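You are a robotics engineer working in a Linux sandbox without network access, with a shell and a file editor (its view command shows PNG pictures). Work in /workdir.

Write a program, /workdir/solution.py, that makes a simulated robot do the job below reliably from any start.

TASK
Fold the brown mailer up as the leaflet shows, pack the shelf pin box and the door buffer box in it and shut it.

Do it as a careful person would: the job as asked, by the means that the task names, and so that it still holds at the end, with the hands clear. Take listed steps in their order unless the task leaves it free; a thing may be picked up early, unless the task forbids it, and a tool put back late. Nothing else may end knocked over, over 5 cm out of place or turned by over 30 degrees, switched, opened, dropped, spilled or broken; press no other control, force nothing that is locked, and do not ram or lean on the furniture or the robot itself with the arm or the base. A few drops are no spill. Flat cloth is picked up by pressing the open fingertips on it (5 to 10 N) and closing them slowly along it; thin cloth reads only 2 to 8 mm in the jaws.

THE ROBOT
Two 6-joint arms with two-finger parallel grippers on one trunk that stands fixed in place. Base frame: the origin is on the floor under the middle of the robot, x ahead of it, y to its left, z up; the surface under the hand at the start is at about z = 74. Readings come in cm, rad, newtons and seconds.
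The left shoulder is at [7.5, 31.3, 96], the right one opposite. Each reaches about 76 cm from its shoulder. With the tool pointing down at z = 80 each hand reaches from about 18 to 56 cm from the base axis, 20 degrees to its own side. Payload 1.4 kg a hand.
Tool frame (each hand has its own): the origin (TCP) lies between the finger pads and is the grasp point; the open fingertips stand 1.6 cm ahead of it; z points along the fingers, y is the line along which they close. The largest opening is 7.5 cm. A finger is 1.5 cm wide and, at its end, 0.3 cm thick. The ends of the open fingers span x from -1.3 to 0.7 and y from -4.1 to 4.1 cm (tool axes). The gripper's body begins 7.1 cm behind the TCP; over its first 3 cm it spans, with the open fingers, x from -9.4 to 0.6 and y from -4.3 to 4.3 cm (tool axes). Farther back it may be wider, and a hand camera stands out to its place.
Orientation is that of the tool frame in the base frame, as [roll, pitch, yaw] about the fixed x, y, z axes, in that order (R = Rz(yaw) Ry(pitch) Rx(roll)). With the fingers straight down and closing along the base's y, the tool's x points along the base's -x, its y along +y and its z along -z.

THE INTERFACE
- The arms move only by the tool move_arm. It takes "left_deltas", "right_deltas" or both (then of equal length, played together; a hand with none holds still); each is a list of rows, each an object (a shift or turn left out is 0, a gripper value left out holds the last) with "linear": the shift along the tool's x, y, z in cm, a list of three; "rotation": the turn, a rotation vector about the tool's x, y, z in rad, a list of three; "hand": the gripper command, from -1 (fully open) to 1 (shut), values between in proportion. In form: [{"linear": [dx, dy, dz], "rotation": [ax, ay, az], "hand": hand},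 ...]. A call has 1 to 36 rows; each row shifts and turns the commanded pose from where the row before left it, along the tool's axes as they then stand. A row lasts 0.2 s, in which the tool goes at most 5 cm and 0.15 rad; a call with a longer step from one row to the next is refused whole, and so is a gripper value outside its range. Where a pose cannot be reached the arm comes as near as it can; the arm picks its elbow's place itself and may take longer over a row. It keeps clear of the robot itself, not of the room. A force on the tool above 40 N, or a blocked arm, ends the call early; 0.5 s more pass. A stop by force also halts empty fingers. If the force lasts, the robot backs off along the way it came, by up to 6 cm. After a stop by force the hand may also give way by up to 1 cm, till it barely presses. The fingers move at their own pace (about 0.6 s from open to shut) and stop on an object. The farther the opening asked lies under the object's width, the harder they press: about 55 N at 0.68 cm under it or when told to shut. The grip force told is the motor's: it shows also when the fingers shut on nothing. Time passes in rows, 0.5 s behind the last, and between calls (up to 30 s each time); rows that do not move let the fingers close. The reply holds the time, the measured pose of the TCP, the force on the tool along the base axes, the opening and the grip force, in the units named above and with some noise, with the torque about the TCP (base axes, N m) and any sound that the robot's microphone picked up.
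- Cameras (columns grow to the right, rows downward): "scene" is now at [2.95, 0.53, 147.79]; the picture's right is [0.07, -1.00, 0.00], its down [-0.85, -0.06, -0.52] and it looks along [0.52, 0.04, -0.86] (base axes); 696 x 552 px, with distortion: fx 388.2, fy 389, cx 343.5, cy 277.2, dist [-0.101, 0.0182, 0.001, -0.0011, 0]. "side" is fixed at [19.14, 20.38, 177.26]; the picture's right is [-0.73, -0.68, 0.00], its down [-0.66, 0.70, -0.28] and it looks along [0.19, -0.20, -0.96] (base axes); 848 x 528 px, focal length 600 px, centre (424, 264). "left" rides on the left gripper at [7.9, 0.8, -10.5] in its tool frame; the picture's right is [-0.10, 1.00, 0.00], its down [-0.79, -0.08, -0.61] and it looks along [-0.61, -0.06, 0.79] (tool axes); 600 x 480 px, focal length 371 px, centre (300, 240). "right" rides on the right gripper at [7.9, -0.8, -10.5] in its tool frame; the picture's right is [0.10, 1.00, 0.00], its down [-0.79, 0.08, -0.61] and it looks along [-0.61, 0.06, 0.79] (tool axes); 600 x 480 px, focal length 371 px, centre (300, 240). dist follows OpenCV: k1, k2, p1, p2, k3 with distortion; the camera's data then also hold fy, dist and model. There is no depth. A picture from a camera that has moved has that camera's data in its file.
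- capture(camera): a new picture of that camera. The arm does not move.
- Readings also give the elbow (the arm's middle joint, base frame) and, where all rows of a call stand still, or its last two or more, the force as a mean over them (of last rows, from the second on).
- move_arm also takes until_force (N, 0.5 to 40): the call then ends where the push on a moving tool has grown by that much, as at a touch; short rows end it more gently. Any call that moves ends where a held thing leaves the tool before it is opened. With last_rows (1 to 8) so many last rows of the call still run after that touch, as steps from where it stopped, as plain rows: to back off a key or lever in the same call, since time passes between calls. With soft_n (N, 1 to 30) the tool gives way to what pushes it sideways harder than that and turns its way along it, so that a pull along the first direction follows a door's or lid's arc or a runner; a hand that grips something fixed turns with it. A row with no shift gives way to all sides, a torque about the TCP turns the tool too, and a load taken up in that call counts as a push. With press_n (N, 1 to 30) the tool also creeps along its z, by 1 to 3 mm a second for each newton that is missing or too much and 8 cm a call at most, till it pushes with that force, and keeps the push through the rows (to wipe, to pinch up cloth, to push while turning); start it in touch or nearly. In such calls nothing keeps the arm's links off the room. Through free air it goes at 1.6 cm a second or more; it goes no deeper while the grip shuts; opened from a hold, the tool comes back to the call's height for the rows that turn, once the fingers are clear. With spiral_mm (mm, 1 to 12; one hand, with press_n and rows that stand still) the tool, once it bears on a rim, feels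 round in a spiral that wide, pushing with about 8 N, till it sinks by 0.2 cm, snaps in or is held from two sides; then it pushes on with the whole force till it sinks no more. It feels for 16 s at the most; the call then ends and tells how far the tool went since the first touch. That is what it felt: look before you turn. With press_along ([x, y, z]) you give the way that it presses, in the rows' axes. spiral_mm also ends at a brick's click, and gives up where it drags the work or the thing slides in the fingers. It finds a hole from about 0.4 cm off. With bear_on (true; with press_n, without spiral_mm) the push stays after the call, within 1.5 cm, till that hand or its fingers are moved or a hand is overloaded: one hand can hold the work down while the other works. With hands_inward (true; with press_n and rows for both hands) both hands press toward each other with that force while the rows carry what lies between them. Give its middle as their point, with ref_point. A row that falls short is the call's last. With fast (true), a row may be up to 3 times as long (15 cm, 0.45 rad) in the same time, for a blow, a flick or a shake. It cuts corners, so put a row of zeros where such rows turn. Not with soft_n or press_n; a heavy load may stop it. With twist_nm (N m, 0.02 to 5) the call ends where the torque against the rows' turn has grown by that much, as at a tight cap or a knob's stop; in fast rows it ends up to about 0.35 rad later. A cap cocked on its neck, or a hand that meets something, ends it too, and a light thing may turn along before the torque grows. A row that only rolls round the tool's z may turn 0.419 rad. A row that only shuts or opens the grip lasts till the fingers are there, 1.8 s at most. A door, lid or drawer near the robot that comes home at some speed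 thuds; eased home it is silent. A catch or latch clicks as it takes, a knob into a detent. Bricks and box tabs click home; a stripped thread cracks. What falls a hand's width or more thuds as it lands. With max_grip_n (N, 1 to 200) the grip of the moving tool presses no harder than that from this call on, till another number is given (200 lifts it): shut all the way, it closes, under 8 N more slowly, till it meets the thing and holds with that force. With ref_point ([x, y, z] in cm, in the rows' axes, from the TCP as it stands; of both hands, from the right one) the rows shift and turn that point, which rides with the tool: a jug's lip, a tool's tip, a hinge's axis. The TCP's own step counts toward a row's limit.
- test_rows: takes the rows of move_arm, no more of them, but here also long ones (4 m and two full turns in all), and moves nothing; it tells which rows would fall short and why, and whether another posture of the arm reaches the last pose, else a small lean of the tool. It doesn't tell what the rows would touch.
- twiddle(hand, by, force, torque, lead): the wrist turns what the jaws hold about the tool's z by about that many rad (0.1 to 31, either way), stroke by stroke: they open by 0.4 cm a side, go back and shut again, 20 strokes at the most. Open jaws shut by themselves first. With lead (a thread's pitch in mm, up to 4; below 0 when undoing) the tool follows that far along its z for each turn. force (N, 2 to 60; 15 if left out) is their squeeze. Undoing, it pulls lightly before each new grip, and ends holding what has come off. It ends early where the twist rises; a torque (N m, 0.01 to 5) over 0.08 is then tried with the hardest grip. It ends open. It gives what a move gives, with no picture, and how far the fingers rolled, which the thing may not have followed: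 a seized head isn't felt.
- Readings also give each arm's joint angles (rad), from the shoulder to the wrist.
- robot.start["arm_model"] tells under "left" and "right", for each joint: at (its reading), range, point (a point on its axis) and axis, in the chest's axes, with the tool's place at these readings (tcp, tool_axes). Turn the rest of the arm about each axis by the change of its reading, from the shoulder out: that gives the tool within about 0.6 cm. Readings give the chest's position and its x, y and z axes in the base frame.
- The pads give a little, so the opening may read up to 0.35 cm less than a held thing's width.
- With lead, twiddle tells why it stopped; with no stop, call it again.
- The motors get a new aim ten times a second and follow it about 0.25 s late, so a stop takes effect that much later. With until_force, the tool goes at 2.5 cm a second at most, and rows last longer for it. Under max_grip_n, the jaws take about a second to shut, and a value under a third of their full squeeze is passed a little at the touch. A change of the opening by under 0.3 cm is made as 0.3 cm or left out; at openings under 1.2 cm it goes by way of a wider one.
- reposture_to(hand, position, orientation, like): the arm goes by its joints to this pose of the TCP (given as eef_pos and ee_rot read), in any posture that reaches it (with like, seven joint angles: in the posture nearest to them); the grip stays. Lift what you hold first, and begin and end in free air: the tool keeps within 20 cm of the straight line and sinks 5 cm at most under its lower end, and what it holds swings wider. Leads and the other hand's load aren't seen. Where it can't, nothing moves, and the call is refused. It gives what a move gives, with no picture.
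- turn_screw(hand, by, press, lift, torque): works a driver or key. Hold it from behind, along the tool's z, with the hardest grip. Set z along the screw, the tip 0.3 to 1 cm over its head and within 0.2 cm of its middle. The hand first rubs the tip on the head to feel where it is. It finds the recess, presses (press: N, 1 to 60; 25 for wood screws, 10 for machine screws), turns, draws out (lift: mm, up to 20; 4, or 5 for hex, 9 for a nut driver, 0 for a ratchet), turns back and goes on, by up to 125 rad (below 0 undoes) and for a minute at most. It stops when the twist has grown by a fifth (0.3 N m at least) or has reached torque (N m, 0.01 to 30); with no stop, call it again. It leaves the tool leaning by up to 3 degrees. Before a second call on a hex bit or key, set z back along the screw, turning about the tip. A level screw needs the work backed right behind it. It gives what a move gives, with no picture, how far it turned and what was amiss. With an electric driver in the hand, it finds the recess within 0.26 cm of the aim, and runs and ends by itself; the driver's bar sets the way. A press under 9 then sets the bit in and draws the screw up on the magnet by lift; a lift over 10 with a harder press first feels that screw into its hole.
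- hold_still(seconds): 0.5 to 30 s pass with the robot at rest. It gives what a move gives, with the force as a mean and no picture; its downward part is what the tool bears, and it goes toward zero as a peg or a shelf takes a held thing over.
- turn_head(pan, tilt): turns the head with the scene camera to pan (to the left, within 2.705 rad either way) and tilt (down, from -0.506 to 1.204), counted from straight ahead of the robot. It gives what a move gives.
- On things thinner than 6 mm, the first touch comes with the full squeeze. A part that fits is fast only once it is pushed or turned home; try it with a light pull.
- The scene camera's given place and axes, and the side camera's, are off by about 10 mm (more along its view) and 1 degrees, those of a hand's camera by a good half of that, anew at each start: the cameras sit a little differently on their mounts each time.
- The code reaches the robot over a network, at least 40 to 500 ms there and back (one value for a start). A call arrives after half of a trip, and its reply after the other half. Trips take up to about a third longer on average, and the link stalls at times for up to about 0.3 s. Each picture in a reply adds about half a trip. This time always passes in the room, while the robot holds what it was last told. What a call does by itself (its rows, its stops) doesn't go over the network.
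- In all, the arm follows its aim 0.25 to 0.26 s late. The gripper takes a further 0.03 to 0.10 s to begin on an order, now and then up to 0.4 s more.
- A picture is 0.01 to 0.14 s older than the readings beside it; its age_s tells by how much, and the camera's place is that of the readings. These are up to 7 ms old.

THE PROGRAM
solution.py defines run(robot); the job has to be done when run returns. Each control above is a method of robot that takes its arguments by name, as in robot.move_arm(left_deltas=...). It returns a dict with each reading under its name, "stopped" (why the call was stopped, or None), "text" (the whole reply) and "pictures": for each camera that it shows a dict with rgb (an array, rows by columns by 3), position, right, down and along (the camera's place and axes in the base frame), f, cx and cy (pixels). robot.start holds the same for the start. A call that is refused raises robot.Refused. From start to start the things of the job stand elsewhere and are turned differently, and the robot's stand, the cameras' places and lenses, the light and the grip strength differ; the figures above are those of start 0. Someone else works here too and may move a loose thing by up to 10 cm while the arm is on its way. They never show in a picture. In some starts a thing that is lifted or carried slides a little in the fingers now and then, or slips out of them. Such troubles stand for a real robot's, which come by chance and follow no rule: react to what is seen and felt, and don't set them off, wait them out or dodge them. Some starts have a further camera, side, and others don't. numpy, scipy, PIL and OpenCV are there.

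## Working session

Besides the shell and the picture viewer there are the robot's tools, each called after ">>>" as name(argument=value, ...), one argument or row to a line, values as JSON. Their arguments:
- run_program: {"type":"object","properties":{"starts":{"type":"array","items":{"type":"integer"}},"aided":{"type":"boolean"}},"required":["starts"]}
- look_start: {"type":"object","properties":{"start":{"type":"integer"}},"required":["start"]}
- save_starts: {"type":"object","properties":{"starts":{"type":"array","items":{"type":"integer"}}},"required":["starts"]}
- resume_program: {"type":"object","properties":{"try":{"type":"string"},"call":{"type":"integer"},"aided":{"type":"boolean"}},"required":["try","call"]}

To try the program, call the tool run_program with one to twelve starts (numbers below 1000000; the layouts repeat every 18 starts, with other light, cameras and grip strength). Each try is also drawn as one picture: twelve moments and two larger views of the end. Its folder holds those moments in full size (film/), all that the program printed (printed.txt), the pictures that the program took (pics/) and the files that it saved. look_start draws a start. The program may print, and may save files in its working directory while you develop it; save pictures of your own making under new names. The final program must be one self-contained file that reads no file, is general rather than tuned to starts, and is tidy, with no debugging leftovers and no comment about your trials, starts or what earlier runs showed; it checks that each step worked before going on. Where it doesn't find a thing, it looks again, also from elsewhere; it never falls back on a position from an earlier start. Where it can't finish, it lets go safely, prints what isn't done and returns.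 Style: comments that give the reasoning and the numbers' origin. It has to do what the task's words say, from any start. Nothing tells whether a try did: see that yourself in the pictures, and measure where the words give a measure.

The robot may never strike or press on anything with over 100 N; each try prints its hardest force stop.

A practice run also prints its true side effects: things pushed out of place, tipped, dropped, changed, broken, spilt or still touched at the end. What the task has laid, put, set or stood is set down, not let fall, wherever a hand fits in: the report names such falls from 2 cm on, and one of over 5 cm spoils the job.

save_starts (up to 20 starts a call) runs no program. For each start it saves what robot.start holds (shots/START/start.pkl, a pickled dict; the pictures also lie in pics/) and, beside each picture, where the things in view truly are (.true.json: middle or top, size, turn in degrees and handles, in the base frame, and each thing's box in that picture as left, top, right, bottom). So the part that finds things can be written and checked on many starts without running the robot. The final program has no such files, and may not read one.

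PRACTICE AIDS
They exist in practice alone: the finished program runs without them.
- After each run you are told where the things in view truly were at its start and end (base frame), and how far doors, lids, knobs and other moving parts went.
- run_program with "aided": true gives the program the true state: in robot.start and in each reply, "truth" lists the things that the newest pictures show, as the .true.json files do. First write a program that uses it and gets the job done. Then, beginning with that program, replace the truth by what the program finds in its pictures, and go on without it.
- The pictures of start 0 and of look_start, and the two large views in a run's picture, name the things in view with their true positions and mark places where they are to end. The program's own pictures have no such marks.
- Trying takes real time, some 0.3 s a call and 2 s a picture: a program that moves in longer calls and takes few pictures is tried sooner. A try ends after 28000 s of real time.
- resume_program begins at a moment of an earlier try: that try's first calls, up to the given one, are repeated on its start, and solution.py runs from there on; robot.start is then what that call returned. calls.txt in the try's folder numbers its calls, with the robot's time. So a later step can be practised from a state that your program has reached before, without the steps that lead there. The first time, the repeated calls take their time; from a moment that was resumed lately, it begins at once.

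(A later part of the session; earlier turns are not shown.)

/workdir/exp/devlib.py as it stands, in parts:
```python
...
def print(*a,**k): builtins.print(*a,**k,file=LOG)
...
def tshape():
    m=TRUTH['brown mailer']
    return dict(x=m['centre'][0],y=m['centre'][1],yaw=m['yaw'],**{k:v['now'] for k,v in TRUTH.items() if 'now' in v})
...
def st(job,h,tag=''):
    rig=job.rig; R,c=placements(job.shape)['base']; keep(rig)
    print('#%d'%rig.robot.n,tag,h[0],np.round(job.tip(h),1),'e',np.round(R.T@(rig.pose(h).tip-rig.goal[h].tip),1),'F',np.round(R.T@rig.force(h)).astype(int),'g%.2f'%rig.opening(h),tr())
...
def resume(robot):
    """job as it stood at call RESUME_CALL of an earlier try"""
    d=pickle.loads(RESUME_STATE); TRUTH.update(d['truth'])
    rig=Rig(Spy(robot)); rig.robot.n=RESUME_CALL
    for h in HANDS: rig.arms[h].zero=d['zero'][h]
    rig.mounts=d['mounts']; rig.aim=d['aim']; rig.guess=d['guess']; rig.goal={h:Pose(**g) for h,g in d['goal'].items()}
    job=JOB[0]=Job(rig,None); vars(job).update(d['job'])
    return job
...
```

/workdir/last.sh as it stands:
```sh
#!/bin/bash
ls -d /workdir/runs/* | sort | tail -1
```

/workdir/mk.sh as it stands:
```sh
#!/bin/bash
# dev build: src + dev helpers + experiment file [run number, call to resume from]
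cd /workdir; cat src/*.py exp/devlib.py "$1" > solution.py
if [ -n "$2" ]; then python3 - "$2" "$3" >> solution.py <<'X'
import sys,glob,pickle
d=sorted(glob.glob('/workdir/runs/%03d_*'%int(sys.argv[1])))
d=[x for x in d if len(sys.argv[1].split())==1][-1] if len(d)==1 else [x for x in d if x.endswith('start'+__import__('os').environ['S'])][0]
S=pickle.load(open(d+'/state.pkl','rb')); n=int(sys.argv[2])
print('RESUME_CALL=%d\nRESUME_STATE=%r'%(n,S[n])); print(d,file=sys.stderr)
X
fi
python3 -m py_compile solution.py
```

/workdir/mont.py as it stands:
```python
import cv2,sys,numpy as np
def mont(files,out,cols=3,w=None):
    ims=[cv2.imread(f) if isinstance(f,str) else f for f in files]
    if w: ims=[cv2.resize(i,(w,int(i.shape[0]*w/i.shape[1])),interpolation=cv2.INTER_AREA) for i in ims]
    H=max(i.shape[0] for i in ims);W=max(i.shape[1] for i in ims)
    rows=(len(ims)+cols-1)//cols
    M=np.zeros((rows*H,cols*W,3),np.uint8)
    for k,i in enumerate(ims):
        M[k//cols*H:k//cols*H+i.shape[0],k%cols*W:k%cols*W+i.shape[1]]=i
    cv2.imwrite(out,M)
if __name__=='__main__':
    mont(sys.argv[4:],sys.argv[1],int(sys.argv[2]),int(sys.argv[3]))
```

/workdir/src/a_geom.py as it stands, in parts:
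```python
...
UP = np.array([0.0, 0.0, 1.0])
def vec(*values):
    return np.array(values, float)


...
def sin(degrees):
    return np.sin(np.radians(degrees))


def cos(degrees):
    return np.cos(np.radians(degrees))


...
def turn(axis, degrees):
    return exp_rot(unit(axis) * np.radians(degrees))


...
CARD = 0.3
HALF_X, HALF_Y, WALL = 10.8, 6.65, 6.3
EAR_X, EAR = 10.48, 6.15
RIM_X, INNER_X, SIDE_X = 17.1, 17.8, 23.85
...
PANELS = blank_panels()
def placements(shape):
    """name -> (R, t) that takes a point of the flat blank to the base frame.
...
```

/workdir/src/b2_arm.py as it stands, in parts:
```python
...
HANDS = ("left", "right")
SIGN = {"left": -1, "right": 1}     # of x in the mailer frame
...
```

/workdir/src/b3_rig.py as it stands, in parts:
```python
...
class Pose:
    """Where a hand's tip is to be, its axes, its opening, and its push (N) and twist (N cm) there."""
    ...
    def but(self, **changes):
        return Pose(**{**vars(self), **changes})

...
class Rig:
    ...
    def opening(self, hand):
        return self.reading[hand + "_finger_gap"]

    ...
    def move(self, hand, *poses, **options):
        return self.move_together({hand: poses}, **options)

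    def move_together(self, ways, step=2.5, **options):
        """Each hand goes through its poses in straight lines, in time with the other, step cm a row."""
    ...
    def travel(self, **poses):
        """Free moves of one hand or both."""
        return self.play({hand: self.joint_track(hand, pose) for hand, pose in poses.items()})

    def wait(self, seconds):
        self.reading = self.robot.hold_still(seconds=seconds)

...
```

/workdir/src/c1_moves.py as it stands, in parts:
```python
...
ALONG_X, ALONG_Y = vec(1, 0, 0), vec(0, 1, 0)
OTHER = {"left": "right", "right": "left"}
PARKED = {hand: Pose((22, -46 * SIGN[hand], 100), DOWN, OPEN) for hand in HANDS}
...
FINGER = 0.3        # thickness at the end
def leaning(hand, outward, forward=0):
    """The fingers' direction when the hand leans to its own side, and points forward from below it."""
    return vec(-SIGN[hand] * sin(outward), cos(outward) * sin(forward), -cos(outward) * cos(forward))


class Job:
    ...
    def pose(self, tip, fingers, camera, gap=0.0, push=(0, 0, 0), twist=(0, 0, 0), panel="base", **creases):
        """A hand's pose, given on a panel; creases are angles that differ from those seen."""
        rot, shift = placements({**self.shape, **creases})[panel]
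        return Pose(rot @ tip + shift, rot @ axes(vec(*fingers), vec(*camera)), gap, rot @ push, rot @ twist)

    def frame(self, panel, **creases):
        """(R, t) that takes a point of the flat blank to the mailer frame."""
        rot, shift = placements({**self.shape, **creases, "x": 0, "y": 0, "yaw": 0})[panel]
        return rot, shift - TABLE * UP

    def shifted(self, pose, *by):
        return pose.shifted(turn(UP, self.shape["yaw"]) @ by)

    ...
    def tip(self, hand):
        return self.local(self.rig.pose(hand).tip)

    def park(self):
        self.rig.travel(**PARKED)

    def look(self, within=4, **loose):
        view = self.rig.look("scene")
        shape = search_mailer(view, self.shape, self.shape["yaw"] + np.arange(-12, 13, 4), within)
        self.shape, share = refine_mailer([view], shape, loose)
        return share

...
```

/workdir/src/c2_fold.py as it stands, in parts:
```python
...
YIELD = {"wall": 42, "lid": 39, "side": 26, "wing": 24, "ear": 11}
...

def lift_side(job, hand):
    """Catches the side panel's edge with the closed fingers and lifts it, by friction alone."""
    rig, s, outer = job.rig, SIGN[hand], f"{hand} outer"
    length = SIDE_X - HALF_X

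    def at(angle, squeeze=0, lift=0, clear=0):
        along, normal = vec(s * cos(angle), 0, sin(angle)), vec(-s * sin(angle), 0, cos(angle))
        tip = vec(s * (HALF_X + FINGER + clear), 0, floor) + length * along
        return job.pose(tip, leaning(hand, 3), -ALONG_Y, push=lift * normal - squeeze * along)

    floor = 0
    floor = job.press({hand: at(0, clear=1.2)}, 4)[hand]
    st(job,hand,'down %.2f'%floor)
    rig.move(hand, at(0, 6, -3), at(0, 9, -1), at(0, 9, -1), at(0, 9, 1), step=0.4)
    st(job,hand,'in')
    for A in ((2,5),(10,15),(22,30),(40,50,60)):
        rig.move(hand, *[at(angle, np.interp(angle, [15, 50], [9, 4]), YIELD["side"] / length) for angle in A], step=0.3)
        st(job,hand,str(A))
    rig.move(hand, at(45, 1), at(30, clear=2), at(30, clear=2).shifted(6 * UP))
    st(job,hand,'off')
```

>>> resume_program(
  try="039_start4",
  call=202,
  aided=true,
)

```text
start 4: the program ran to its end; ended at 766 s after 41 calls; force stops 0; side effects: none; picture: runs/040_start4/film.png
truly, at the start (base frame, cm): brown mailer middle [30.3, -1.3, 74.1], turned -91.0 degrees; shelf pin box middle [39.8, 30.0, 74.9], turned -76.0 degrees; brown mailer inside top [30.7, -1.3, 74.3], turned -91.0 degrees; door buffer box middle [21.1, -36.4, 74.9], turned 23.0 degrees; brown mailer left outer wall middle [30.6, 12.7, 74.1], turned to 0.0 degrees (shut 90.0, open 0.0); brown mailer right outer wall middle [29.9, -15.3, 74.1], turned to 0.0 degrees (shut 90.0, open 0.0); brown mailer left wall top middle [30.7, 16.2, 74.1], turned to 0.0 degrees (shut 90.0, open 0.0); brown mailer right wall top middle [29.8, -18.8, 74.1], turned to 0.0 degrees (shut 90.0, open 0.0); brown mailer left inner wall middle [30.8, 19.6, 74.1],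 turned to 0.0 degrees (shut 90.0, open 0.0); brown mailer right back ear middle [39.6, -15.0, 74.1], turned to 0.0 degrees (shut 90.0, open 0.0); brown mailer left back ear middle [40.3, 12.0, 74.1], turned to 0.0 degrees (shut 90.0, open 0.0); brown mailer right inner wall middle [29.7, -22.2, 74.1], turned to 0.0 degrees (shut 90.0, open 0.0); brown mailer left front ear middle [20.9, 12.4, 74.1], turned to -0.0 degrees (shut 90.0, open 0.0); brown mailer right front ear middle [20.3, -14.5, 74.1], turned to -0.0 degrees (shut 90.0, open 0.0); brown mailer back wall middle [40.1, -1.5, 74.1], turned to -0.0 degrees (shut 90.0, open 0.0); brown mailer front wall middle [20.5, -1.0, 74.1], turned to 0.0 degrees (shut 90.0, open 0.0)
truly, at the end (base frame, cm): brown mailer middle [43.8, -1.0, 74.2], turned -90.0 degrees; shelf pin box middle [39.8, 30.0, 74.9], turned -76.0 degrees; brown mailer inside top [44.2, -1.0, 74.3], turned -90.0 degrees; door buffer box middle [21.1, -36.4, 74.9], turned 23.0 degrees; brown mailer right inner wall middle [43.8, -22.0, 74.2], turned to -0.0 degrees (shut 90.0, open 0.0); brown mailer left inner wall middle [43.8, 19.8, 74.9], turned to -1.3 degrees (shut 90.0, open 0.0); brown mailer right wall top middle [43.8, -18.5, 74.2], turned to -0.0 degrees (shut 90.0, open 0.0); brown mailer left wall top middle [43.8, 16.4, 74.5], turned to 7.1 degrees (shut 90.0, open 0.0)
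truly, parts that move: brown mailer left outer wall turns from 90 (shut) to 0 (open) degrees: 0 at the start, 0 to 13.3 on the way, 2.2 at the end; brown mailer right outer wall turns from 90 (shut) to 0 (open) degrees: 0 at the start, 0 to 0.3 on the way, 0 at the end; brown mailer left wall top turns from 90 (shut) to 0 (open) degrees: 0 at the start, 0 to 22.1 on the way, 7.1 at the end; brown mailer right wall top turns from 90 (shut) to 0 (open) degrees: 0 at the start, 0 to 1 on the way, -0 at the end; brown mailer left inner wall turns from 90 (shut) to 0 (open) degrees: 0 at the start, -1.3 to 14.6 on the way, -1.3 at the end; brown mailer right back ear turns from 90 (shut) to 0 (open) degrees: 0 at the start, 0 to 82.6 on the way, 82.6 at the end; brown mailer left back ear turns from 90 (shut) to 0 (open) degrees: 0 at the start, 0 to 76.2 on the way, 76.2 at the end; brown mailer right inner wall turns from 90 (shut) to 0 (open) degrees: 0 at the start, 0 to 0 on the way, -0 at the end
```

```bash
cd /workdir; d=$(./last.sh); cat $d/log.txt | sed 's/ lid=-44//; s/ rw=20//' | cut -c1-170
```

```text
#204 start r [14.5 -8.7  1.7] e [-0.2 -0.1  0.2] F [1 0 3] g0.00 T 43.8 -1.0 -90.0 front=93 back=63 rfe=-10 rbe=83 lfe=-10 lbe=76
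#205 over r [ 6.8 -4.6  3.6] e [-0.4 -0.8  0.1] F [ 0  4 -2] g0.00 T 43.8 -1.0 -90.0 front=81 back=63 rfe=149 rbe=83 lfe=-10 lbe=76
#208 off r [15.7 -3.1  7.8] e [-0.3 -0.  -0. ] F [-2  0 -3] g0.00 T 43.8 -1.0 -90.0 front=81 back=63 rfe=89 rbe=83 lfe=-10 lbe=76
#211 down 0.05 r [25.  -0.2  0. ] e [-0.3 -0.2  0. ] F [ 1 -4  1] g0.00 T 43.8 -1.0 -90.0 front=81 back=63 rfe=89 rbe=83 lfe=-10 lbe=76
#212 in r [21.3 -0.1  0.5] e [-2.8 -0.1  0.4] F [0 1 0] g0.00 T 43.8 -1.0 -90.0 front=81 back=63 rfe=89 rbe=83 lfe=-10 lbe=76
#213 (2, 5) r [21.2 -0.   1.4] e [-2.9 -0.   0.2] F [ 1 -2 -1] g0.00 T 43.8 -1.0 -90.0 front=81 back=63 rfe=89 rbe=83 lfe=-10 lbe=76
#214 (10, 15) r [20.8  0.   3.5] e [-2.9  0.   0.1] F [ 1  0 -2] g0.00 T 43.8 -1.0 -90.0 front=81 back=63 rfe=89 rbe=83 lfe=-10 lbe=76
#215 (22, 30) r [20.  -0.1  6.5] e [-2.4 -0.1 -0.1] F [ 0  0 -2] g0.00 T 43.8 -1.0 -90.0 front=81 back=63 rfe=89 rbe=83 lfe=-10 lbe=76
#216 (40, 50, 60) r [16.1  0.1 11.3] e [-1.5  0.1 -0. ] F [ 1 -3 -1] g0.00 T 43.8 -1.0 -90.0 front=81 back=63 rfe=89 rbe=83 lfe=-10 lbe=76
#217 off r [24.  -0.3 12.3] e [-0.4 -0.3 -0.2] F [ 0 -1 -2] g0.00 T 43.8 -1.0 -90.0 front=81 back=63 rfe=89 rbe=83 lfe=-10 lbe=76
0.8183306055646481 42.8 -0.6 -89.9 front=92 back=67 lid=-49 rfe=80 rbe=83 lfe=4 lbe=76
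#221  l [-46.4 -20.5  25.7] e [ 0.2  0.2 -0.3] F [-1  1  1] g7.50 T 43.8 -1.0 -90.0 front=81 back=63 rfe=89 rbe=83 lfe=-10 lbe=76
#226 start l [-14.5  -9.1   1.6] e [ 0.1 -0.5  0.2] F [-1 -3  2] g0.00 T 43.8 -1.0 -90.0 front=81 back=63 rfe=89 rbe=83 lfe=-10 lbe=76
#227 over l [-6.9 -4.8  3.6] e [ 0.3 -1.1  0.1] F [-1  4 -1] g0.00 T 43.8 -1.0 -90.0 front=81 back=63 rfe=89 rbe=83 lfe=149 lbe=76
#230 off l [-15.9  -3.4   7.9] e [ 0.  -0.3  0.1] F [ 1 -1 -2] g0.00 T 43.8 -1.0 -90.0 front=81 back=63 rfe=89 rbe=83 lfe=89 lbe=76
#233 down 0.01 l [-25.1  -0.4   0. ] e [ 0.3 -0.4  0. ] F [ 0 -4  1] g0.00 T 43.8 -1.0 -90.0 front=81 back=63 rfe=89 rbe=83 lfe=89 lbe=76
#234 in l [-24.   -0.2   0. ] e [ 0.1 -0.2  0. ] F [-9  3 -1] g0.00 T 43.8 -1.0 -90.0 front=81 back=63 rfe=89 rbe=83 lfe=89 lbe=76
#235 (2, 5) l [-24.   -0.2   1. ] e [ 0.1 -0.2 -0.2] F [-8  1 -2] g0.00 T 43.8 -1.0 -90.0 front=81 back=63 rfe=89 rbe=83 lfe=89 lbe=76 lo=2 lr=3 li=3
#236 (10, 15) l [-23.4  -0.3   3.2] e [ 0.3 -0.3 -0.2] F [-7  4  0] g0.00 T 43.8 -1.0 -90.0 front=81 back=63 rfe=89 rbe=83 lfe=89 lbe=76 lo=4 lr=11 li=11
#237 (22, 30) l [-21.6  -0.3   6.4] e [ 0.8 -0.3 -0.1] F [-3  6  1] g0.00 T 43.8 -1.0 -90.0 front=81 back=63 rfe=89 rbe=83 lfe=89 lbe=76 lo=13 lr=22 li=15
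#238 (40, 50, 60) l [-16.2  -0.2  11.3] e [ 1.4 -0.2 -0. ] F [-1 -4 -1] g0.00 T 43.8 -1.0 -90.0 front=81 back=63 rfe=89 rbe=83 lfe=89 lbe=76 lo=2 lr=7
#239 off l [-24.3  -0.5  12.3] e [ 0.1 -0.5 -0.2] F [ 0 -1 -2] g0.00 T 43.8 -1.0 -90.0 front=81 back=63 rfe=89 rbe=83 lfe=89 lbe=76 lo=2 lr=7
0.8355481727574751 42.7 -0.6 -89.9 front=92 back=67 lid=-49 rfe=80 rbe=83 lfe=80 lbe=76 lo=5
#243  l [-46.5 -20.9  25.9] e [ 0.2 -0.3 -0.1] F [-1  2  3] g7.50 T 43.8 -1.0 -90.0 front=81 back=63 rfe=89 rbe=83 lfe=89 lbe=76 lo=2 lr=7
```

```bash
cd /workdir
python3 - <<'X'
s=open('src/c2_fold.py').read()
s=s[:s.index('def lift_side')]+'''def hold_by_ear(job, hand):
    """Pinches a folded back ear, stands the back wall upright by it and bears down."""
    rig, s, ear = job.rig, SIGN[hand], f"{hand} back ear"

    def at(gap, **creases):
        return job.pose((s * (EAR_X + 3.8), HALF_Y + 3.2, CARD / 2), (-s * sin(25), -cos(25), 0), s * ALONG_X, gap,
                        panel=ear, **creases)

    grip = at(4.5)
    rig.travel(**{hand: grip.shifted(-9 * grip.rot[:, 2])})
    rig.move(hand, grip, step=1.5)
    rig.move(hand, *[at(0)] * 6, max_grip_n=200)
    st(job,hand,'shut')
    job.shape.update({"back": 90, ear: 86})
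    rig.move(hand, at(0).but(push=-3 * UP), at(0).but(push=-12 * UP), step=0.6)
    st(job,hand,'upright')


def fold_side(job, hand):
    """Folds one side up, over the ears and down inside, while the other hand has the box in its grip."""
    rig, s, holder = job.rig, SIGN[hand], OTHER[hand]
    outer, rim, inner = (f"{hand} {name}" for name in ("outer", "rim", "inner"))
    radius, y = 4.0, 0.5

    def finger(point, lean, gap, push):
        """The inner finger's end at point."""
        outward = vec(s * cos(lean), 0, -sin(lean))
        return job.pose(point + outward * (gap + FINGER) / 2, leaning(hand, lean, 15), -ALONG_Y, gap, push)

    def under(angle, clear=0):
        lean, gap = np.interp(angle, [15, 75], [45, 0]), np.interp(angle, [45, 75], [0, 5.5])
        along, normal = vec(s * cos(angle), 0, sin(angle)), vec(-s * sin(angle), 0, cos(angle))
        edge = vec(s * (HALF_X + clear), y, CARD / 2) + (SIDE_X - HALF_X) * along
        point = edge + 2.6 * leaning(hand, lean) + 0.6 * vec(s * cos(lean), 0, -sin(lean))
        return finger(point, lean, gap, (normal - along * cos(angle)) * (clear == 0) * YIELD["side"] / (SIDE_X - HALF_X))

    def over(bend):
        creases = {outer: 90, rim: min(0.6 * bend, 90), inner: bend - min(0.6 * bend, 90)}
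        rot, shift = job.frame(inner, **creases)
        point = rot @ vec(s * (INNER_X + radius), y, -FINGER / 2) + shift
        gap = np.clip(HALF_X - s * point[0] + np.interp(bend, [95, 115], [1.2, 0]), 0.8, 5.5)
        push = rot[:, 2] * YIELD["side"] / radius
        if bend > 90:       # from here on the jaws do the sideways part
            push = vec(-s, 0, push[2])
        return finger(point, 0, gap if bend > 60 else 5.5, push)

    # The holder tips the box, so that the panel's edge leaves the table.
    held, (rot, shift) = rig.goal[holder], placements(job.shape)["base"]
    pivot, tilt = rot @ vec(-s * HALF_X, 0, 0) + shift, turn(rot[:, 1], -s * 8)
    tipped = Pose(pivot + tilt @ (held.tip - pivot), tilt @ held.rot, 0, -4 * UP, -s * 30 * rot[:, 1])
    rig.move(holder, tipped, step=0.6)
    st(job,holder,'tipped')
    rig.travel(**{hand: under(13, 4).shifted(7 * UP)})
    rig.move(hand, under(13, 4), under(13, 0.5), step=1.2)
    st(job,hand,'under')
    rig.move_together({holder: [held], hand: [under(20)]}, step=0.5)
    st(job,hand,'20')
    for A in ((30,45),(60,75),(90,)):
        rig.move(hand, *[under(angle) for angle in A], step=0.8)
        st(job,hand,str(A))
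    for A in ((20,40,60),(75,90),(105,120),(135,150),(165,180)):
        rig.move(hand, *[over(bend) for bend in A], step=0.5)
        st(job,hand,str(A))
    rig.move(hand, *[over(180).but(gap=0)] * 6)
    st(job,hand,'shut')
    rig.look('scene')
    rig.move(hand, *[over(180).but(gap=3, push=(0, 0, 0))] * 3, over(180).but(gap=3, push=(0, 0, 0)).shifted(9 * UP))
    st(job,hand,'open')
'''
open('src/c2_fold.py','w').write(s)
X
cat > exp/h7.py <<'X'
def run(robot):
    job=resume(robot); rig=job.rig
    job.shape.update({k:tshape()[k] for k in PANELS if 'ear' in k or k=='front'})
    hold_by_ear(job,'left'); fold_side(job,'right'); st(job,'left')
    rig.travel(right=PARKED['right']); rig.look('scene')
X
./mk.sh exp/h7.py 40 243; python3 dry.py
```

```text
hold_by_ear:796<run:932 n=14 marg 5.1 lj4
hold_by_ear:801<run:932 n=22 card 0.0 lbody/left wing | fing 0.0 l/left wing
run:933 n=15 marg 4.3 rj4
dry ok, about 46 s/workdir/runs/040_start4
```

>>> resume_program(
  try="040_start4",
  call=243,
  aided=true,
)

```text
start 4: the program ran to its end; ended at 818 s after 21 calls; force stops 0; side effects: spares left back ear is still touched; picture: runs/041_start4/film.png
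truly, at the start (base frame, cm): brown mailer middle [30.3, -1.3, 74.1], turned -91.0 degrees; shelf pin box middle [39.8, 30.0, 74.9], turned -76.0 degrees; brown mailer inside top [30.7, -1.3, 74.3], turned -91.0 degrees; door buffer box middle [21.1, -36.4, 74.9], turned 23.0 degrees; brown mailer left outer wall middle [30.6, 12.7, 74.1], turned to 0.0 degrees (shut 90.0, open 0.0); brown mailer right outer wall middle [29.9, -15.3, 74.1], turned to 0.0 degrees (shut 90.0, open 0.0); brown mailer left wall top middle [30.7, 16.2, 74.1], turned to 0.0 degrees (shut 90.0, open 0.0); brown mailer right wall top middle [29.8, -18.8, 74.1], turned to 0.0 degrees (shut 90.0, open 0.0); brown mailer left inner wall middle [30.8, 19.6, 74.1], turned to 0.0 degrees (shut 90.0, open 0.0); brown mailer right back ear middle [39.6, -15.0, 74.1], turned to 0.0 degrees (shut 90.0, open 0.0); brown mailer left back ear middle [40.3, 12.0, 74.1], turned to 0.0 degrees (shut 90.0, open 0.0); brown mailer right inner wall middle [29.7, -22.2, 74.1], turned to 0.0 degrees (shut 90.0, open 0.0); brown mailer left front ear middle [20.9, 12.4, 74.1], turned to -0.0 degrees (shut 90.0, open 0.0); brown mailer right front ear middle [20.3, -14.5, 74.1], turned to -0.0 degrees (shut 90.0, open 0.0); brown mailer back wall middle [40.1, -1.5, 74.1], turned to -0.0 degrees (shut 90.0, open 0.0); brown mailer front wall middle [20.5, -1.0, 74.1], turned to 0.0 degrees (shut 90.0, open 0.0)
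truly, at the end (base frame, cm): brown mailer middle [43.4, -0.5, 74.2], turned -94.0 degrees; shelf pin box middle [39.8, 30.0, 74.9], turned -76.0 degrees; brown mailer inside top [43.8, -0.6, 74.3], turned -94.0 degrees; door buffer box middle [21.1, -36.4, 74.9], turned 23.0 degrees; brown mailer left back ear middle [47.9, 9.7, 77.3], turned to 89.7 degrees (shut 90.0, open 0.0); brown mailer left outer wall middle [44.3, 13.4, 74.4], turned to 4.8 degrees (shut 90.0, open 0.0); brown mailer left front ear middle [40.2, 10.2, 77.4], turned to 88.9 degrees (shut 90.0, open 0.0); brown mailer left wall top middle [44.6, 16.9, 74.8], turned to 7.2 degrees (shut 90.0, open 0.0); brown mailer left inner wall middle [44.8, 20.2, 75.4], turned to -1.3 degrees (shut 90.0, open 0.0); brown mailer back wall middle [50.2, -1.0, 77.3], turned to 87.4 degrees (shut 90.0, open 0.0); brown mailer left lid wing middle [55.9, 10.7, 85.0], turned to 0.1 degrees (shut 90.0, open 0.0); brown mailer front wall middle [36.6, -0.1, 77.3], turned to 86.5 degrees (shut 90.0, open 0.0); brown mailer lid middle [55.0, -1.3, 84.9], turned to -43.9 degrees (shut 90.0, open 0.0); brown mailer right back ear middle [46.5, -11.5, 77.3], turned to 85.0 degrees (shut 90.0, open 0.0); brown mailer right front ear middle [38.8, -10.8, 77.4], turned to 89.0 degrees (shut 90.0, open 0.0); brown mailer right inner wall middle [42.6, -12.7, 81.6], turned to 39.5 degrees (shut 90.0, open 0.0)
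truly, parts that move: brown mailer left outer wall turns from 90 (shut) to 0 (open) degrees: 0 at the start, 0 to 13.3 on the way, 4.8 at the end; brown mailer right outer wall turns from 90 (shut) to 0 (open) degrees: 0 at the start, 0 to 90.4 on the way, 50.8 at the end; brown mailer left wall top turns from 90 (shut) to 0 (open) degrees: 0 at the start, 0 to 22.1 on the way, 7.2 at the end; brown mailer right wall top turns from 90 (shut) to 0 (open) degrees: 0 at the start, 0 to 99.2 on the way, 52.2 at the end; brown mailer left inner wall turns from 90 (shut) to 0 (open) degrees: 0 at the start, -1.3 to 14.6 on the way, -1.3 at the end; brown mailer right back ear turns from 90 (shut) to 0 (open) degrees: 0 at the start, 0 to 90 on the way, 85 at the end; brown mailer left back ear turns from 90 (shut) to 0 (open) degrees: 0 at the start, 0 to 89.7 on the way, 89.7 at the end; brown mailer right inner wall turns from 90 (shut) to 0 (open) degrees: 0 at the start, 0 to 73.8 on the way, 39.5 at the end
```

```bash
cd /workdir; d=$(./last.sh); cat $d/log.txt | sed 's/ lid=-44//; s/ rw=20//' | cut -c1-190
```

```text
#246 shut l [-11.3   4.4   4.8] e [ 0.1 -0.1  0.2] F [-2 -4  1] g0.21 T 43.9 -1.0 -91.0 front=81 back=64 rfe=89 rbe=83 lfe=89 lbe=76 lo=2 lr=7
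#247 upright l [-10.6   2.7   3.2] e [ 0.2 -0.2 -0.1] F [ 1  1 11] g0.21 T 44.0 -1.1 -90.0 front=81 back=87 rfe=89 rbe=83 lfe=89 lbe=86 lo=2 lr=7
#248 tipped l [-11.2   2.7   3.2] e [ 0.  -0.1 -0.1] F [1 3 3] g0.21 T 44.0 -1.0 -90.0 front=81 back=87 rfe=89 rbe=83 lfe=89 lbe=86 lo=7 lr=7 tilt7 z75.5
#250 under r [22.7  0.2  0.6] e [-0.1 -0.3 -0.1] F [ 0  0 -1] g0.00 T 44.0 -1.0 -90.0 front=81 back=87 rfe=89 rbe=83 lfe=89 lbe=86 lo=7 lr=7 tilt7 z75.5
#251 20 r [21.3  0.2  2.3] e [-0.6 -0.3  0.2] F [ 2  1 -3] g0.00 T 44.0 -1.0 -90.0 front=81 back=87 rfe=89 rbe=83 ro=15 rr=8 ri=7 lfe=89 lbe=86 lo=5 lr=7
#252 (30, 45) r [19.1  0.1  6.8] e [-0.7 -0.4  0.1] F [ 2 -1 -2] g0.00 T 43.9 -0.9 -91.0 front=81 back=87 rfe=89 rbe=83 ro=38 rr=10 ri=9 lfe=89 lbe=87 lo=5 lr=7
#253 (60, 75) r [17.   0.2 10.3] e [-0.7 -0.3  0.2] F [ 3 -4 -1] g5.53 T 43.8 -0.8 -91.0 front=81 back=87 rfe=89 rbe=87 ro=69 rr=8 ri=8 lfe=89 lbe=87 lo=5 lr=7
#254 (90,) r [13.7  0.3 10.9] e [-0.6 -0.2  0.3] F [ 2 -5  0] g5.53 T 43.8 -0.8 -91.0 front=81 back=87 rfe=89 rbe=89 ro=84 rr=8 ri=7 lfe=89 lbe=87 lo=5 lr=7
#255 (20, 40, 60) r [ 9.  -0.1  9.2] e [-1.  -0.6 -0.1] F [ 4 -4  3] g5.53 T 43.4 -0.5 -94.0 front=81 back=87 rfe=91 rbe=90 ro=90 rr=44 ri=13 lfe=89 lbe=90 lo=5 lr=7
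#256 (75, 90) r [8.6 0.  7.1] e [-0.5 -0.5 -0.1] F [ 0 -1  3] g5.54 T 43.4 -0.5 -94.0 front=81 back=87 rfe=90 rbe=89 ro=88 rr=73 ri=13 lfe=89 lbe=90 lo=5 lr=7
#257 (105, 120) r [8.1 0.1 5. ] e [-0.7 -0.4  0.1] F [0 0 4] g4.28 T 43.4 -0.5 -94.0 front=81 back=87 rfe=94 rbe=90 ro=90 rr=86 ri=28 lfe=89 lbe=90 lo=5 lr=7
#258 (135, 150) r [9.  0.2 3.6] e [-0.5 -0.3  0.5] F [-2  1  4] g2.88 T 43.4 -0.5 -94.0 front=81 back=87 rfe=92 rbe=90 ro=90 rr=99 ri=48 lfe=89 lbe=90 lo=5 lr=7
#259 (165, 180) r [9.4 0.  3.4] e [-1.1 -0.5  0.9] F [ 0  0 15] g1.74 T 43.4 -0.5 -94.0 front=81 back=87 rfe=90 rbe=90 ro=89 rr=91 ri=72 lfe=89 lbe=90 lo=5 lr=7
#260 shut r [9.4 0.  3.4] e [-1.1 -0.5  0.9] F [ 0  0 16] g1.72 T 43.4 -0.5 -94.0 front=81 back=87 rfe=90 rbe=90 ro=89 rr=90 ri=74 lfe=89 lbe=90 lo=5 lr=7
#262 open r [10.2  0.2 11. ] e [-0.2 -0.3 -0.4] F [ 1 -3 -1] g3.01 T 43.4 -0.5 -94.0 front=81 back=87 rfe=89 rbe=85 ro=51 rr=52 ri=40 lfe=89 lbe=90 lo=5 lr=7
#262  l [-10.6   2.7   3.2] e [ 0.1 -0.2 -0.1] F [-1 -1  9] g0.21 T 43.4 -0.5 -94.0 front=81 back=87 rfe=89 rbe=85 ro=51 rr=52 ri=40 lfe=89 lbe=90 lo=5 lr=7
```

```bash
cd /workdir
ls runs/041_start4/pics runs/019_start4/pics | head -40; python3 - <<'X'
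import cv2,glob
from mont import mont
fs=sorted(glob.glob('runs/019_start4/pics/*right.png'))
ims=[cv2.imread(f) for f in fs[1:5]]
s=cv2.imread(sorted(glob.glob('runs/041_start4/pics/*scene.png'))[-1])
ims=ims[:3]+[cv2.resize(s[170:370,250:500],(600,480),interpolation=cv2.INTER_CUBIC)]
mont(ims,'v/m.png',2)
X
```

```text
runs/019_start4/pics:
000_left.json
000_left.png
000_right.json
000_right.png
000_scene.json
000_scene.png
000_side.json
000_side.png
004_scene.json
004_scene.png
006_left.json
006_left.png
009_left.json
009_left.png
012_left.json
012_left.png
014_left.json
014_left.png
018_right.json
018_right.png
021_right.json
021_right.png
024_right.json
024_right.png
026_right.json
026_right.png
029_scene.json
029_scene.png

runs/041_start4/pics:
321_scene.json
321_scene.png
324_scene.json
324_scene.png
```

View /workdir/v/m.png

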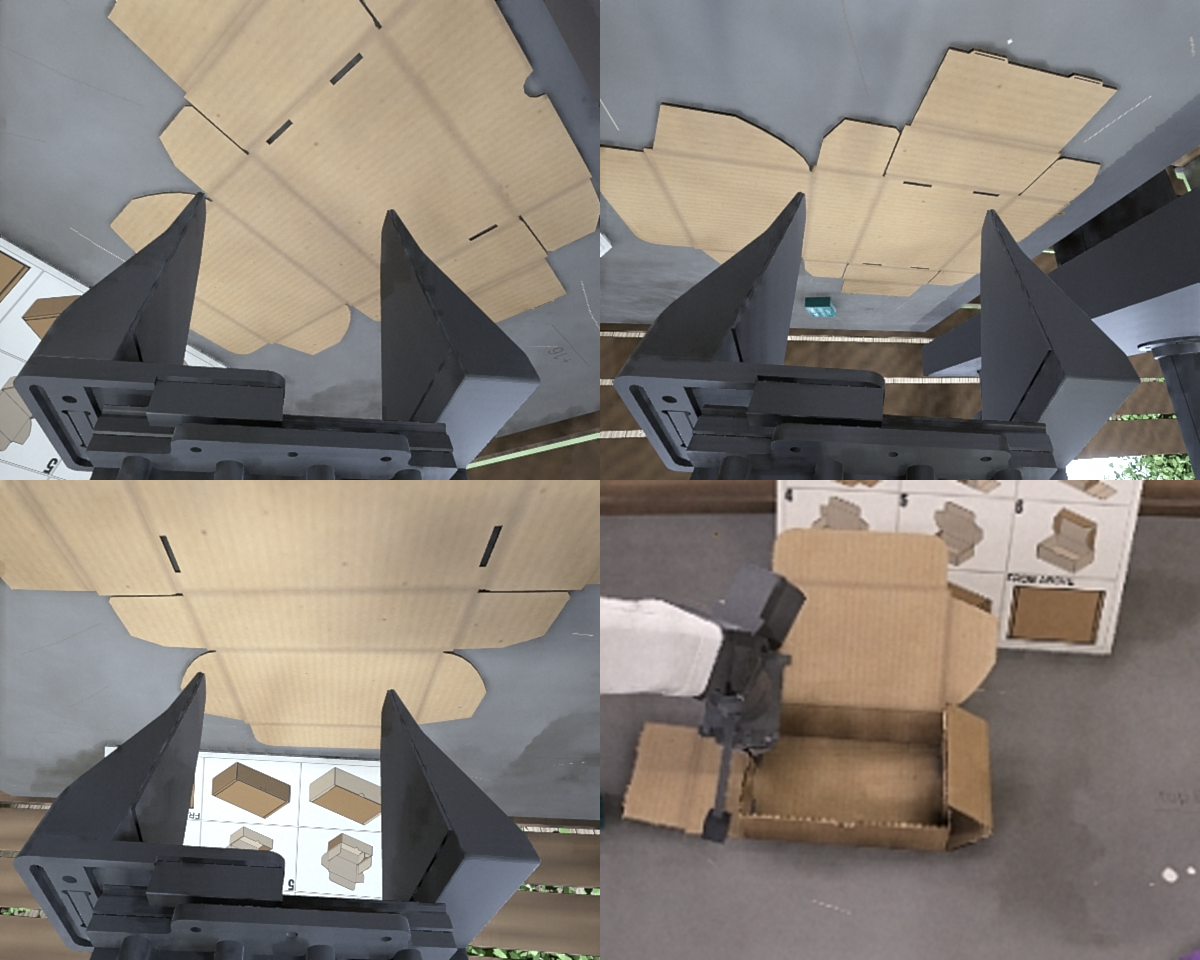

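```bash
cd /workdir; cat > exp/h8.py <<'X'
_fmt=fmt
def fmt(s): return '%.1f %.1f %.1f '%(s['x'],s['y'],s['yaw'])+' '.join('%.1f'%s.get('right '+k,0) for k in ('outer','rim','inner'))+' f%.0f b%.0f'%(s.get('front',0),s.get('back',0))
def run(robot):
    job=resume(robot); rig=job.rig; h='right'
    t=job.tip(h); print(t)
    def P(gap,lean,z,dx=0,up=0):
        return job.pose((t[0]+dx,t[1]+.3,z),leaning(h,lean,15),-ALONG_Y,gap,(0,0,up))
    rig.move(h,P(2.0,0,t[2]-.1,.35),step=.3); st(job,h,'2.0')
    rig.move(h,*[P(0,0,t[2]-.1,.5)]*6); st(job,h,'shut')
    for lean in (4,8,12,16,8,0,-5):
        rig.move(h,*[P(0,lean,t[2]-.1,.6)]*3,step=.5); st(job,h,'lean %d'%lean)
    rig.move(h,*[P(0,0,t[2]-.3,.6,-15)]*3,step=.5); st(job,h,'down')
    rig.move(h,*[P(2.6,0,t[2],.4)]*3,step=.5); st(job,h,'open')
X
./mk.sh exp/h8.py 41 258; python3 dry.py
```

```text
dry ok, about 21 s/workdir/runs/041_start4
```

>>> resume_program(
  try="041_start4",
  call=258,
  aided=true,
)

```text
start 4: the program ran to its end; ended at 831 s after 11 calls; force stops 0; side effects: spares left back ear is still touched; picture: runs/042_start4/film.png
truly, at the start (base frame, cm): brown mailer middle [30.3, -1.3, 74.1], turned -91.0 degrees; shelf pin box middle [39.8, 30.0, 74.9], turned -76.0 degrees; brown mailer inside top [30.7, -1.3, 74.3], turned -91.0 degrees; door buffer box middle [21.1, -36.4, 74.9], turned 23.0 degrees; brown mailer left outer wall middle [30.6, 12.7, 74.1], turned to 0.0 degrees (shut 90.0, open 0.0); brown mailer right outer wall middle [29.9, -15.3, 74.1], turned to 0.0 degrees (shut 90.0, open 0.0); brown mailer left wall top middle [30.7, 16.2, 74.1], turned to 0.0 degrees (shut 90.0, open 0.0); brown mailer right wall top middle [29.8, -18.8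, 74.1], turned to 0.0 degrees (shut 90.0, open 0.0); brown mailer left inner wall middle [30.8, 19.6, 74.1], turned to 0.0 degrees (shut 90.0, open 0.0); brown mailer right back ear middle [39.6, -15.0, 74.1], turned to 0.0 degrees (shut 90.0, open 0.0); brown mailer left back ear middle [40.3, 12.0, 74.1], turned to 0.0 degrees (shut 90.0, open 0.0); brown mailer right inner wall middle [29.7, -22.2, 74.1], turned to 0.0 degrees (shut 90.0, open 0.0); brown mailer left front ear middle [20.9, 12.4, 74.1], turned to -0.0 degrees (shut 90.0, open 0.0); brown mailer right front ear middle [20.3, -14.5, 74.1], turned to -0.0 degrees (shut 90.0, open 0.0); brown mailer back wall middle [40.1, -1.5, 74.1], turned to -0.0 degrees (shut 90.0, open 0.0); brown mailer front wall middle [20.5, -1.0, 74.1], turned to 0.0 degrees (shut 90.0, open 0.0)
truly, at the end (base frame, cm): brown mailer middle [43.5, -0.6, 74.2], turned -93.0 degrees; shelf pin box middle [39.8, 30.0, 74.9], turned -76.0 degrees; brown mailer inside top [43.9, -0.6, 74.3], turned -93.0 degrees; door buffer box middle [21.1, -36.4, 74.9], turned 23.0 degrees; brown mailer right wall top middle [43.0, -11.1, 80.5], turned to 79.4 degrees (shut 90.0, open 0.0); brown mailer right inner wall middle [43.0, -10.7, 77.5], turned to 99.8 degrees (shut 90.0, open 0.0); brown mailer right outer wall middle [43.0, -11.4, 77.3], turned to 89.6 degrees (shut 90.0, open 0.0); brown mailer left back ear middle [47.8, 9.7, 77.3], turned to 89.1 degrees (shut 90.0, open 0.0); brown mailer right back ear middle [46.8, -11.3, 77.3], turned to 89.6 degrees (shut 90.0, open 0.0); brown mailer right front ear middle [39.2, -10.9, 77.3], turned to 89.6 degrees (shut 90.0, open 0.0); brown mailer left front ear middle [40.2,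 10.1, 77.3], turned to 88.9 degrees (shut 90.0, open 0.0); brown mailer left outer wall middle [44.2, 13.4, 74.4], turned to 4.9 degrees (shut 90.0, open 0.0); brown mailer left wall top middle [44.4, 16.8, 74.8], turned to 7.2 degrees (shut 90.0, open 0.0); brown mailer left inner wall middle [44.5, 20.2, 75.4], turned to -1.3 degrees (shut 90.0, open 0.0); brown mailer back wall middle [50.3, -0.9, 77.3], turned to 87.6 degrees (shut 90.0, open 0.0); brown mailer left lid wing middle [55.8, 10.9, 85.0], turned to 0.1 degrees (shut 90.0, open 0.0)
truly, parts that move: brown mailer left outer wall turns from 90 (shut) to 0 (open) degrees: 0 at the start, 0 to 7.1 on the way, 4.9 at the end; brown mailer right outer wall turns from 90 (shut) to 0 (open) degrees: 0 at the start, 0 to 90.4 on the way, 89.6 at the end; brown mailer left wall top turns from 90 (shut) to 0 (open) degrees: 0 at the start, 0 to 7.2 on the way, 7.2 at the end; brown mailer right wall top turns from 90 (shut) to 0 (open) degrees: 0 at the start, 0 to 99.2 on the way, 79.4 at the end; brown mailer left inner wall turns from 90 (shut) to 0 (open) degrees: 0 at the start, -1.3 to 0 on the way, -1.3 at the end; brown mailer right back ear turns from 90 (shut) to 0 (open) degrees: 0 at the start, 0 to 90 on the way, 89.6 at the end; brown mailer left back ear turns from 90 (shut) to 0 (open) degrees: 0 at the start, 0 to 89.8 on the way, 89.1 at the end; brown mailer right inner wall turns from 90 (shut) to 0 (open) degrees: 0 at the start, 0 to 111.8 on the way, 99.8 at the end
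```

```bash
cd /workdir; d=$(./last.sh); cat $d/log.txt | cut -c1-190
```

```text
[8.98 0.22 3.61]
#259 2.0 r [9.3 0.  3.5] e [-0.  -0.5 -0. ] F [ 2  0 -2] g2.04 T 43.4 -0.5 -94.0 90.2 98.1 61.5 f81 b87
#260 shut r [9.3 0.1 3.6] e [-0.2 -0.4  0.1] F [1 3 1] g1.75 T 43.4 -0.5 -94.0 90.4 88.6 74.2 f81 b87
#261 lean 4 r [9.5 0.1 3.6] e [-0.1 -0.4  0.1] F [1 2 0] g1.47 T 43.4 -0.5 -94.0 89.0 80.7 87.6 f81 b87
#262 lean 8 r [9.7 0.2 3.6] e [ 0.1 -0.3  0.1] F [-3  5  2] g1.18 T 43.5 -0.5 -93.0 89.4 71.8 102.2 f81 b87
#263 lean 12 r [10.   0.3  3.6] e [ 0.4 -0.2  0.1] F [-6  4  6] g1.25 T 43.5 -0.5 -93.0 89.7 65.8 108.8 f81 b87
#264 lean 16 r [10.   0.3  3.6] e [ 0.4 -0.2  0.1] F [-4  2  8] g1.41 T 43.4 -0.7 -93.0 89.6 58.8 111.8 f81 b87
#265 lean 8 r [10.1  0.4  3.6] e [ 0.6 -0.1  0.1] F [-4  5  3] g1.06 T 43.4 -0.7 -93.0 89.9 67.2 111.5 f81 b87
#266 lean 0 r [9.9 0.4 3.6] e [ 0.3 -0.2  0.1] F [ 3 -2 -1] g0.87 T 43.5 -0.7 -93.0 90.4 75.9 104.4 f81 b88
#267 lean -5 r [9.9 0.3 3.9] e [ 0.3 -0.2  0.4] F [ 9 -4  4] g0.94 T 43.5 -0.7 -93.0 90.4 79.1 101.2 f81 b88
#268 down r [9.8 0.4 3.5] e [ 0.2 -0.1  0.2] F [ 1  0 19] g0.87 T 43.5 -0.6 -93.0 90.4 76.7 103.6 f81 b88
   TEXT 269 ['heard: click, click']
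#269 open r [9.5 0.1 3.5] e [ 0.1 -0.5 -0.1] F [-1  2 -1] g2.60 T 43.5 -0.6 -93.0 89.6 79.4 99.8 f81 b88
```

```bash
cd /workdir
python3 - <<'X'
s=open('src/c2_fold.py').read()
a=s.index("    for A in ((20,40,60),(75,90)")
s=s[:a]+'''    for A in ((20,40,60),(75,90),(105,120),(135,150)):
        rig.move(hand, *[over(bend) for bend in A], step=0.5)
        st(job,hand,str(A))
    snap_tabs(job, hand)


def snap_tabs(job, hand):
    """Squeezes the inner wall home. Rolling the hand lets it ride up, so that its tabs pass over the base."""
    rig, (_, y, z) = job.rig, job.tip(hand)

    def at(x, lean, gap):
        return job.pose((SIGN[hand] * (HALF_X - x), y, z), leaning(hand, lean, 15), -ALONG_Y, gap)

    rig.move(hand, at(1.0, 0, 2.0), *[at(0.8, 2, 0)] * 4, step=0.3, max_grip_n=200)
    st(job,hand,'shut')
    rig.move(hand, *[at(0.5, 9, 0)] * 4, step=0.5)
    st(job,hand,'9')
    rig.move(hand, *[at(0.4, 0, 0)] * 2, step=0.5)
    st(job,hand,'0')
    rig.move(hand, *[at(0.4, 0, 2.6)] * 4)
    st(job,hand,'open')


def hold_by_side(job, hand):
    """Grips the finished side that the open jaws straddle, and bears down."""
    job.rig.move(hand, *[job.rig.goal[hand].but(gap=0)] * 6, max_grip_n=25)
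    job.rig.move(hand, job.rig.goal[hand].but(push=-12 * UP))


def let_go(job, hand, gap=3):
    """Opens the jaws a little and draws them off along the fingers."""
    free = job.rig.goal[hand].but(push=(0, 0, 0), twist=(0, 0, 0))
    job.rig.move(hand, free, *[free.but(gap=gap)] * 4, free.but(gap=gap).shifted(-8 * free.rot[:, 2]), max_grip_n=200)
'''
s=s.replace("tipped = Pose(pivot + tilt @ (held.tip - pivot), tilt @ held.rot, 0,","tipped = Pose(pivot + tilt @ (held.tip - pivot), tilt @ held.rot, held.gap,")
s=s.replace("push = vec(-s, 0, push[2])","push = vec(-s, 0, push[2] * (bend < 140))")
open('src/c2_fold.py','w').write(s)
X
cat > exp/h9.py <<'X'
def fmt(s): return '%.1f %.1f %.1f '%(s['x'],s['y'],s['yaw'])+' | '.join(' '.join('%.0f'%s.get(h+' '+k,0) for k in ('outer','rim','inner','front ear','back ear')) for h in HANDS)+' f%.0f b%.0f l%.0f'%(s.get('front',0),s.get('back',0),s.get('lid',0))
def run(robot):
    job=resume(robot); rig=job.rig
    job.shape.update({'right outer':90,'right rim':90,'right inner':90}); job.shape['y']+=.4; job.shape['x']-=.3; job.shape['yaw']-=3
    rig.move('right',job.pose((10.4,.5,3.6),leaning('right',0,15),-ALONG_Y,2.6))
    hold_by_side(job,'right'); st(job,'right','held'); let_go(job,'left'); st(job,'left','free')
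    fold_side(job,'left')
    let_go(job,'left'); let_go(job,'right'); job.park()
    job.shape.update({'left outer':90,'left rim':90,'left inner':90,'back':85})
    print(job.look(back=5,lid=8),fmt(job.shape)); rig.wait(.5); st(job,'left')
X
./mk.sh exp/h9.py 42 269; python3 dry.py
```

```text
hold_by_side:872<run:959 n=6 fing 0.0 r/right rim
hold_by_side:873<run:959 n=3 fing 0.0 r/right rim
fold_side:837<run:960 n=6 fing 0.0 r/right rim
fold_side:842<run:960 n=7 fing 0.0 r/right rim
let_go:879<run:961 n=11 fing 0.0 r/right rim
park:653<run:961 n=15 marg 4.3 lj4
dry ok, about 49 s/workdir/runs/042_start4
```

>>> resume_program(
  try="042_start4",
  call=269,
  aided=true,
)

```text
start 4: the program ran to its end; ended at 890 s after 24 calls; force stops 0; side effects: none; picture: runs/043_start4/film.png
truly, at the start (base frame, cm): brown mailer middle [30.3, -1.3, 74.1], turned -91.0 degrees; shelf pin box middle [39.8, 30.0, 74.9], turned -76.0 degrees; brown mailer inside top [30.7, -1.3, 74.3], turned -91.0 degrees; door buffer box middle [21.1, -36.4, 74.9], turned 23.0 degrees; brown mailer left outer wall middle [30.6, 12.7, 74.1], turned to 0.0 degrees (shut 90.0, open 0.0); brown mailer right outer wall middle [29.9, -15.3, 74.1], turned to 0.0 degrees (shut 90.0, open 0.0); brown mailer left wall top middle [30.7, 16.2, 74.1], turned to 0.0 degrees (shut 90.0, open 0.0); brown mailer right wall top middle [29.8, -18.8, 74.1], turned to 0.0 degrees (shut 90.0, open 0.0); brown mailer left inner wall middle [30.8, 19.6, 74.1], turned to 0.0 degrees (shut 90.0, open 0.0); brown mailer right back ear middle [39.6, -15.0, 74.1], turned to 0.0 degrees (shut 90.0, open 0.0); brown mailer left back ear middle [40.3, 12.0, 74.1], turned to 0.0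 degrees (shut 90.0, open 0.0); brown mailer right inner wall middle [29.7, -22.2, 74.1], turned to 0.0 degrees (shut 90.0, open 0.0); brown mailer left front ear middle [20.9, 12.4, 74.1], turned to -0.0 degrees (shut 90.0, open 0.0); brown mailer right front ear middle [20.3, -14.5, 74.1], turned to -0.0 degrees (shut 90.0, open 0.0); brown mailer back wall middle [40.1, -1.5, 74.1], turned to -0.0 degrees (shut 90.0, open 0.0); brown mailer front wall middle [20.5, -1.0, 74.1], turned to 0.0 degrees (shut 90.0, open 0.0)
truly, at the end (base frame, cm): brown mailer middle [43.6, -0.6, 74.1], turned -93.0 degrees; shelf pin box middle [39.8, 30.0, 74.9], turned -76.0 degrees; brown mailer inside top [44.0, -0.6, 74.3], turned -93.0 degrees; door buffer box middle [21.1, -36.4, 74.9], turned 23.0 degrees
truly, parts that move: brown mailer left outer wall turns from 90 (shut) to 0 (open) degrees: 0 at the start, 0 to 90.4 on the way, 89.7 at the end; brown mailer right outer wall turns from 90 (shut) to 0 (open) degrees: 0 at the start, 0 to 90.4 on the way, 89.6 at the end; brown mailer left wall top turns from 90 (shut) to 0 (open) degrees: 0 at the start, 0 to 99.5 on the way, 77.4 at the end; brown mailer right wall top turns from 90 (shut) to 0 (open) degrees: 0 at the start, 0 to 99.2 on the way, 79.6 at the end; brown mailer left inner wall turns from 90 (shut) to 0 (open) degrees: 0 at the start, -1.3 to 107.5 on the way, 101.8 at the end; brown mailer right back ear turns from 90 (shut) to 0 (open) degrees: 0 at the start, 0 to 0 on the way, 0 at the end; brown mailer left back ear turns from 90 (shut) to 0 (open) degrees: 0 at the start, 0 to 90 on the way, 89.6 at the end; brown mailer right inner wall turns from 90 (shut) to 0 (open) degrees: 0 at the start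, 0 to 111.8 on the way, 99.7 at the end
```

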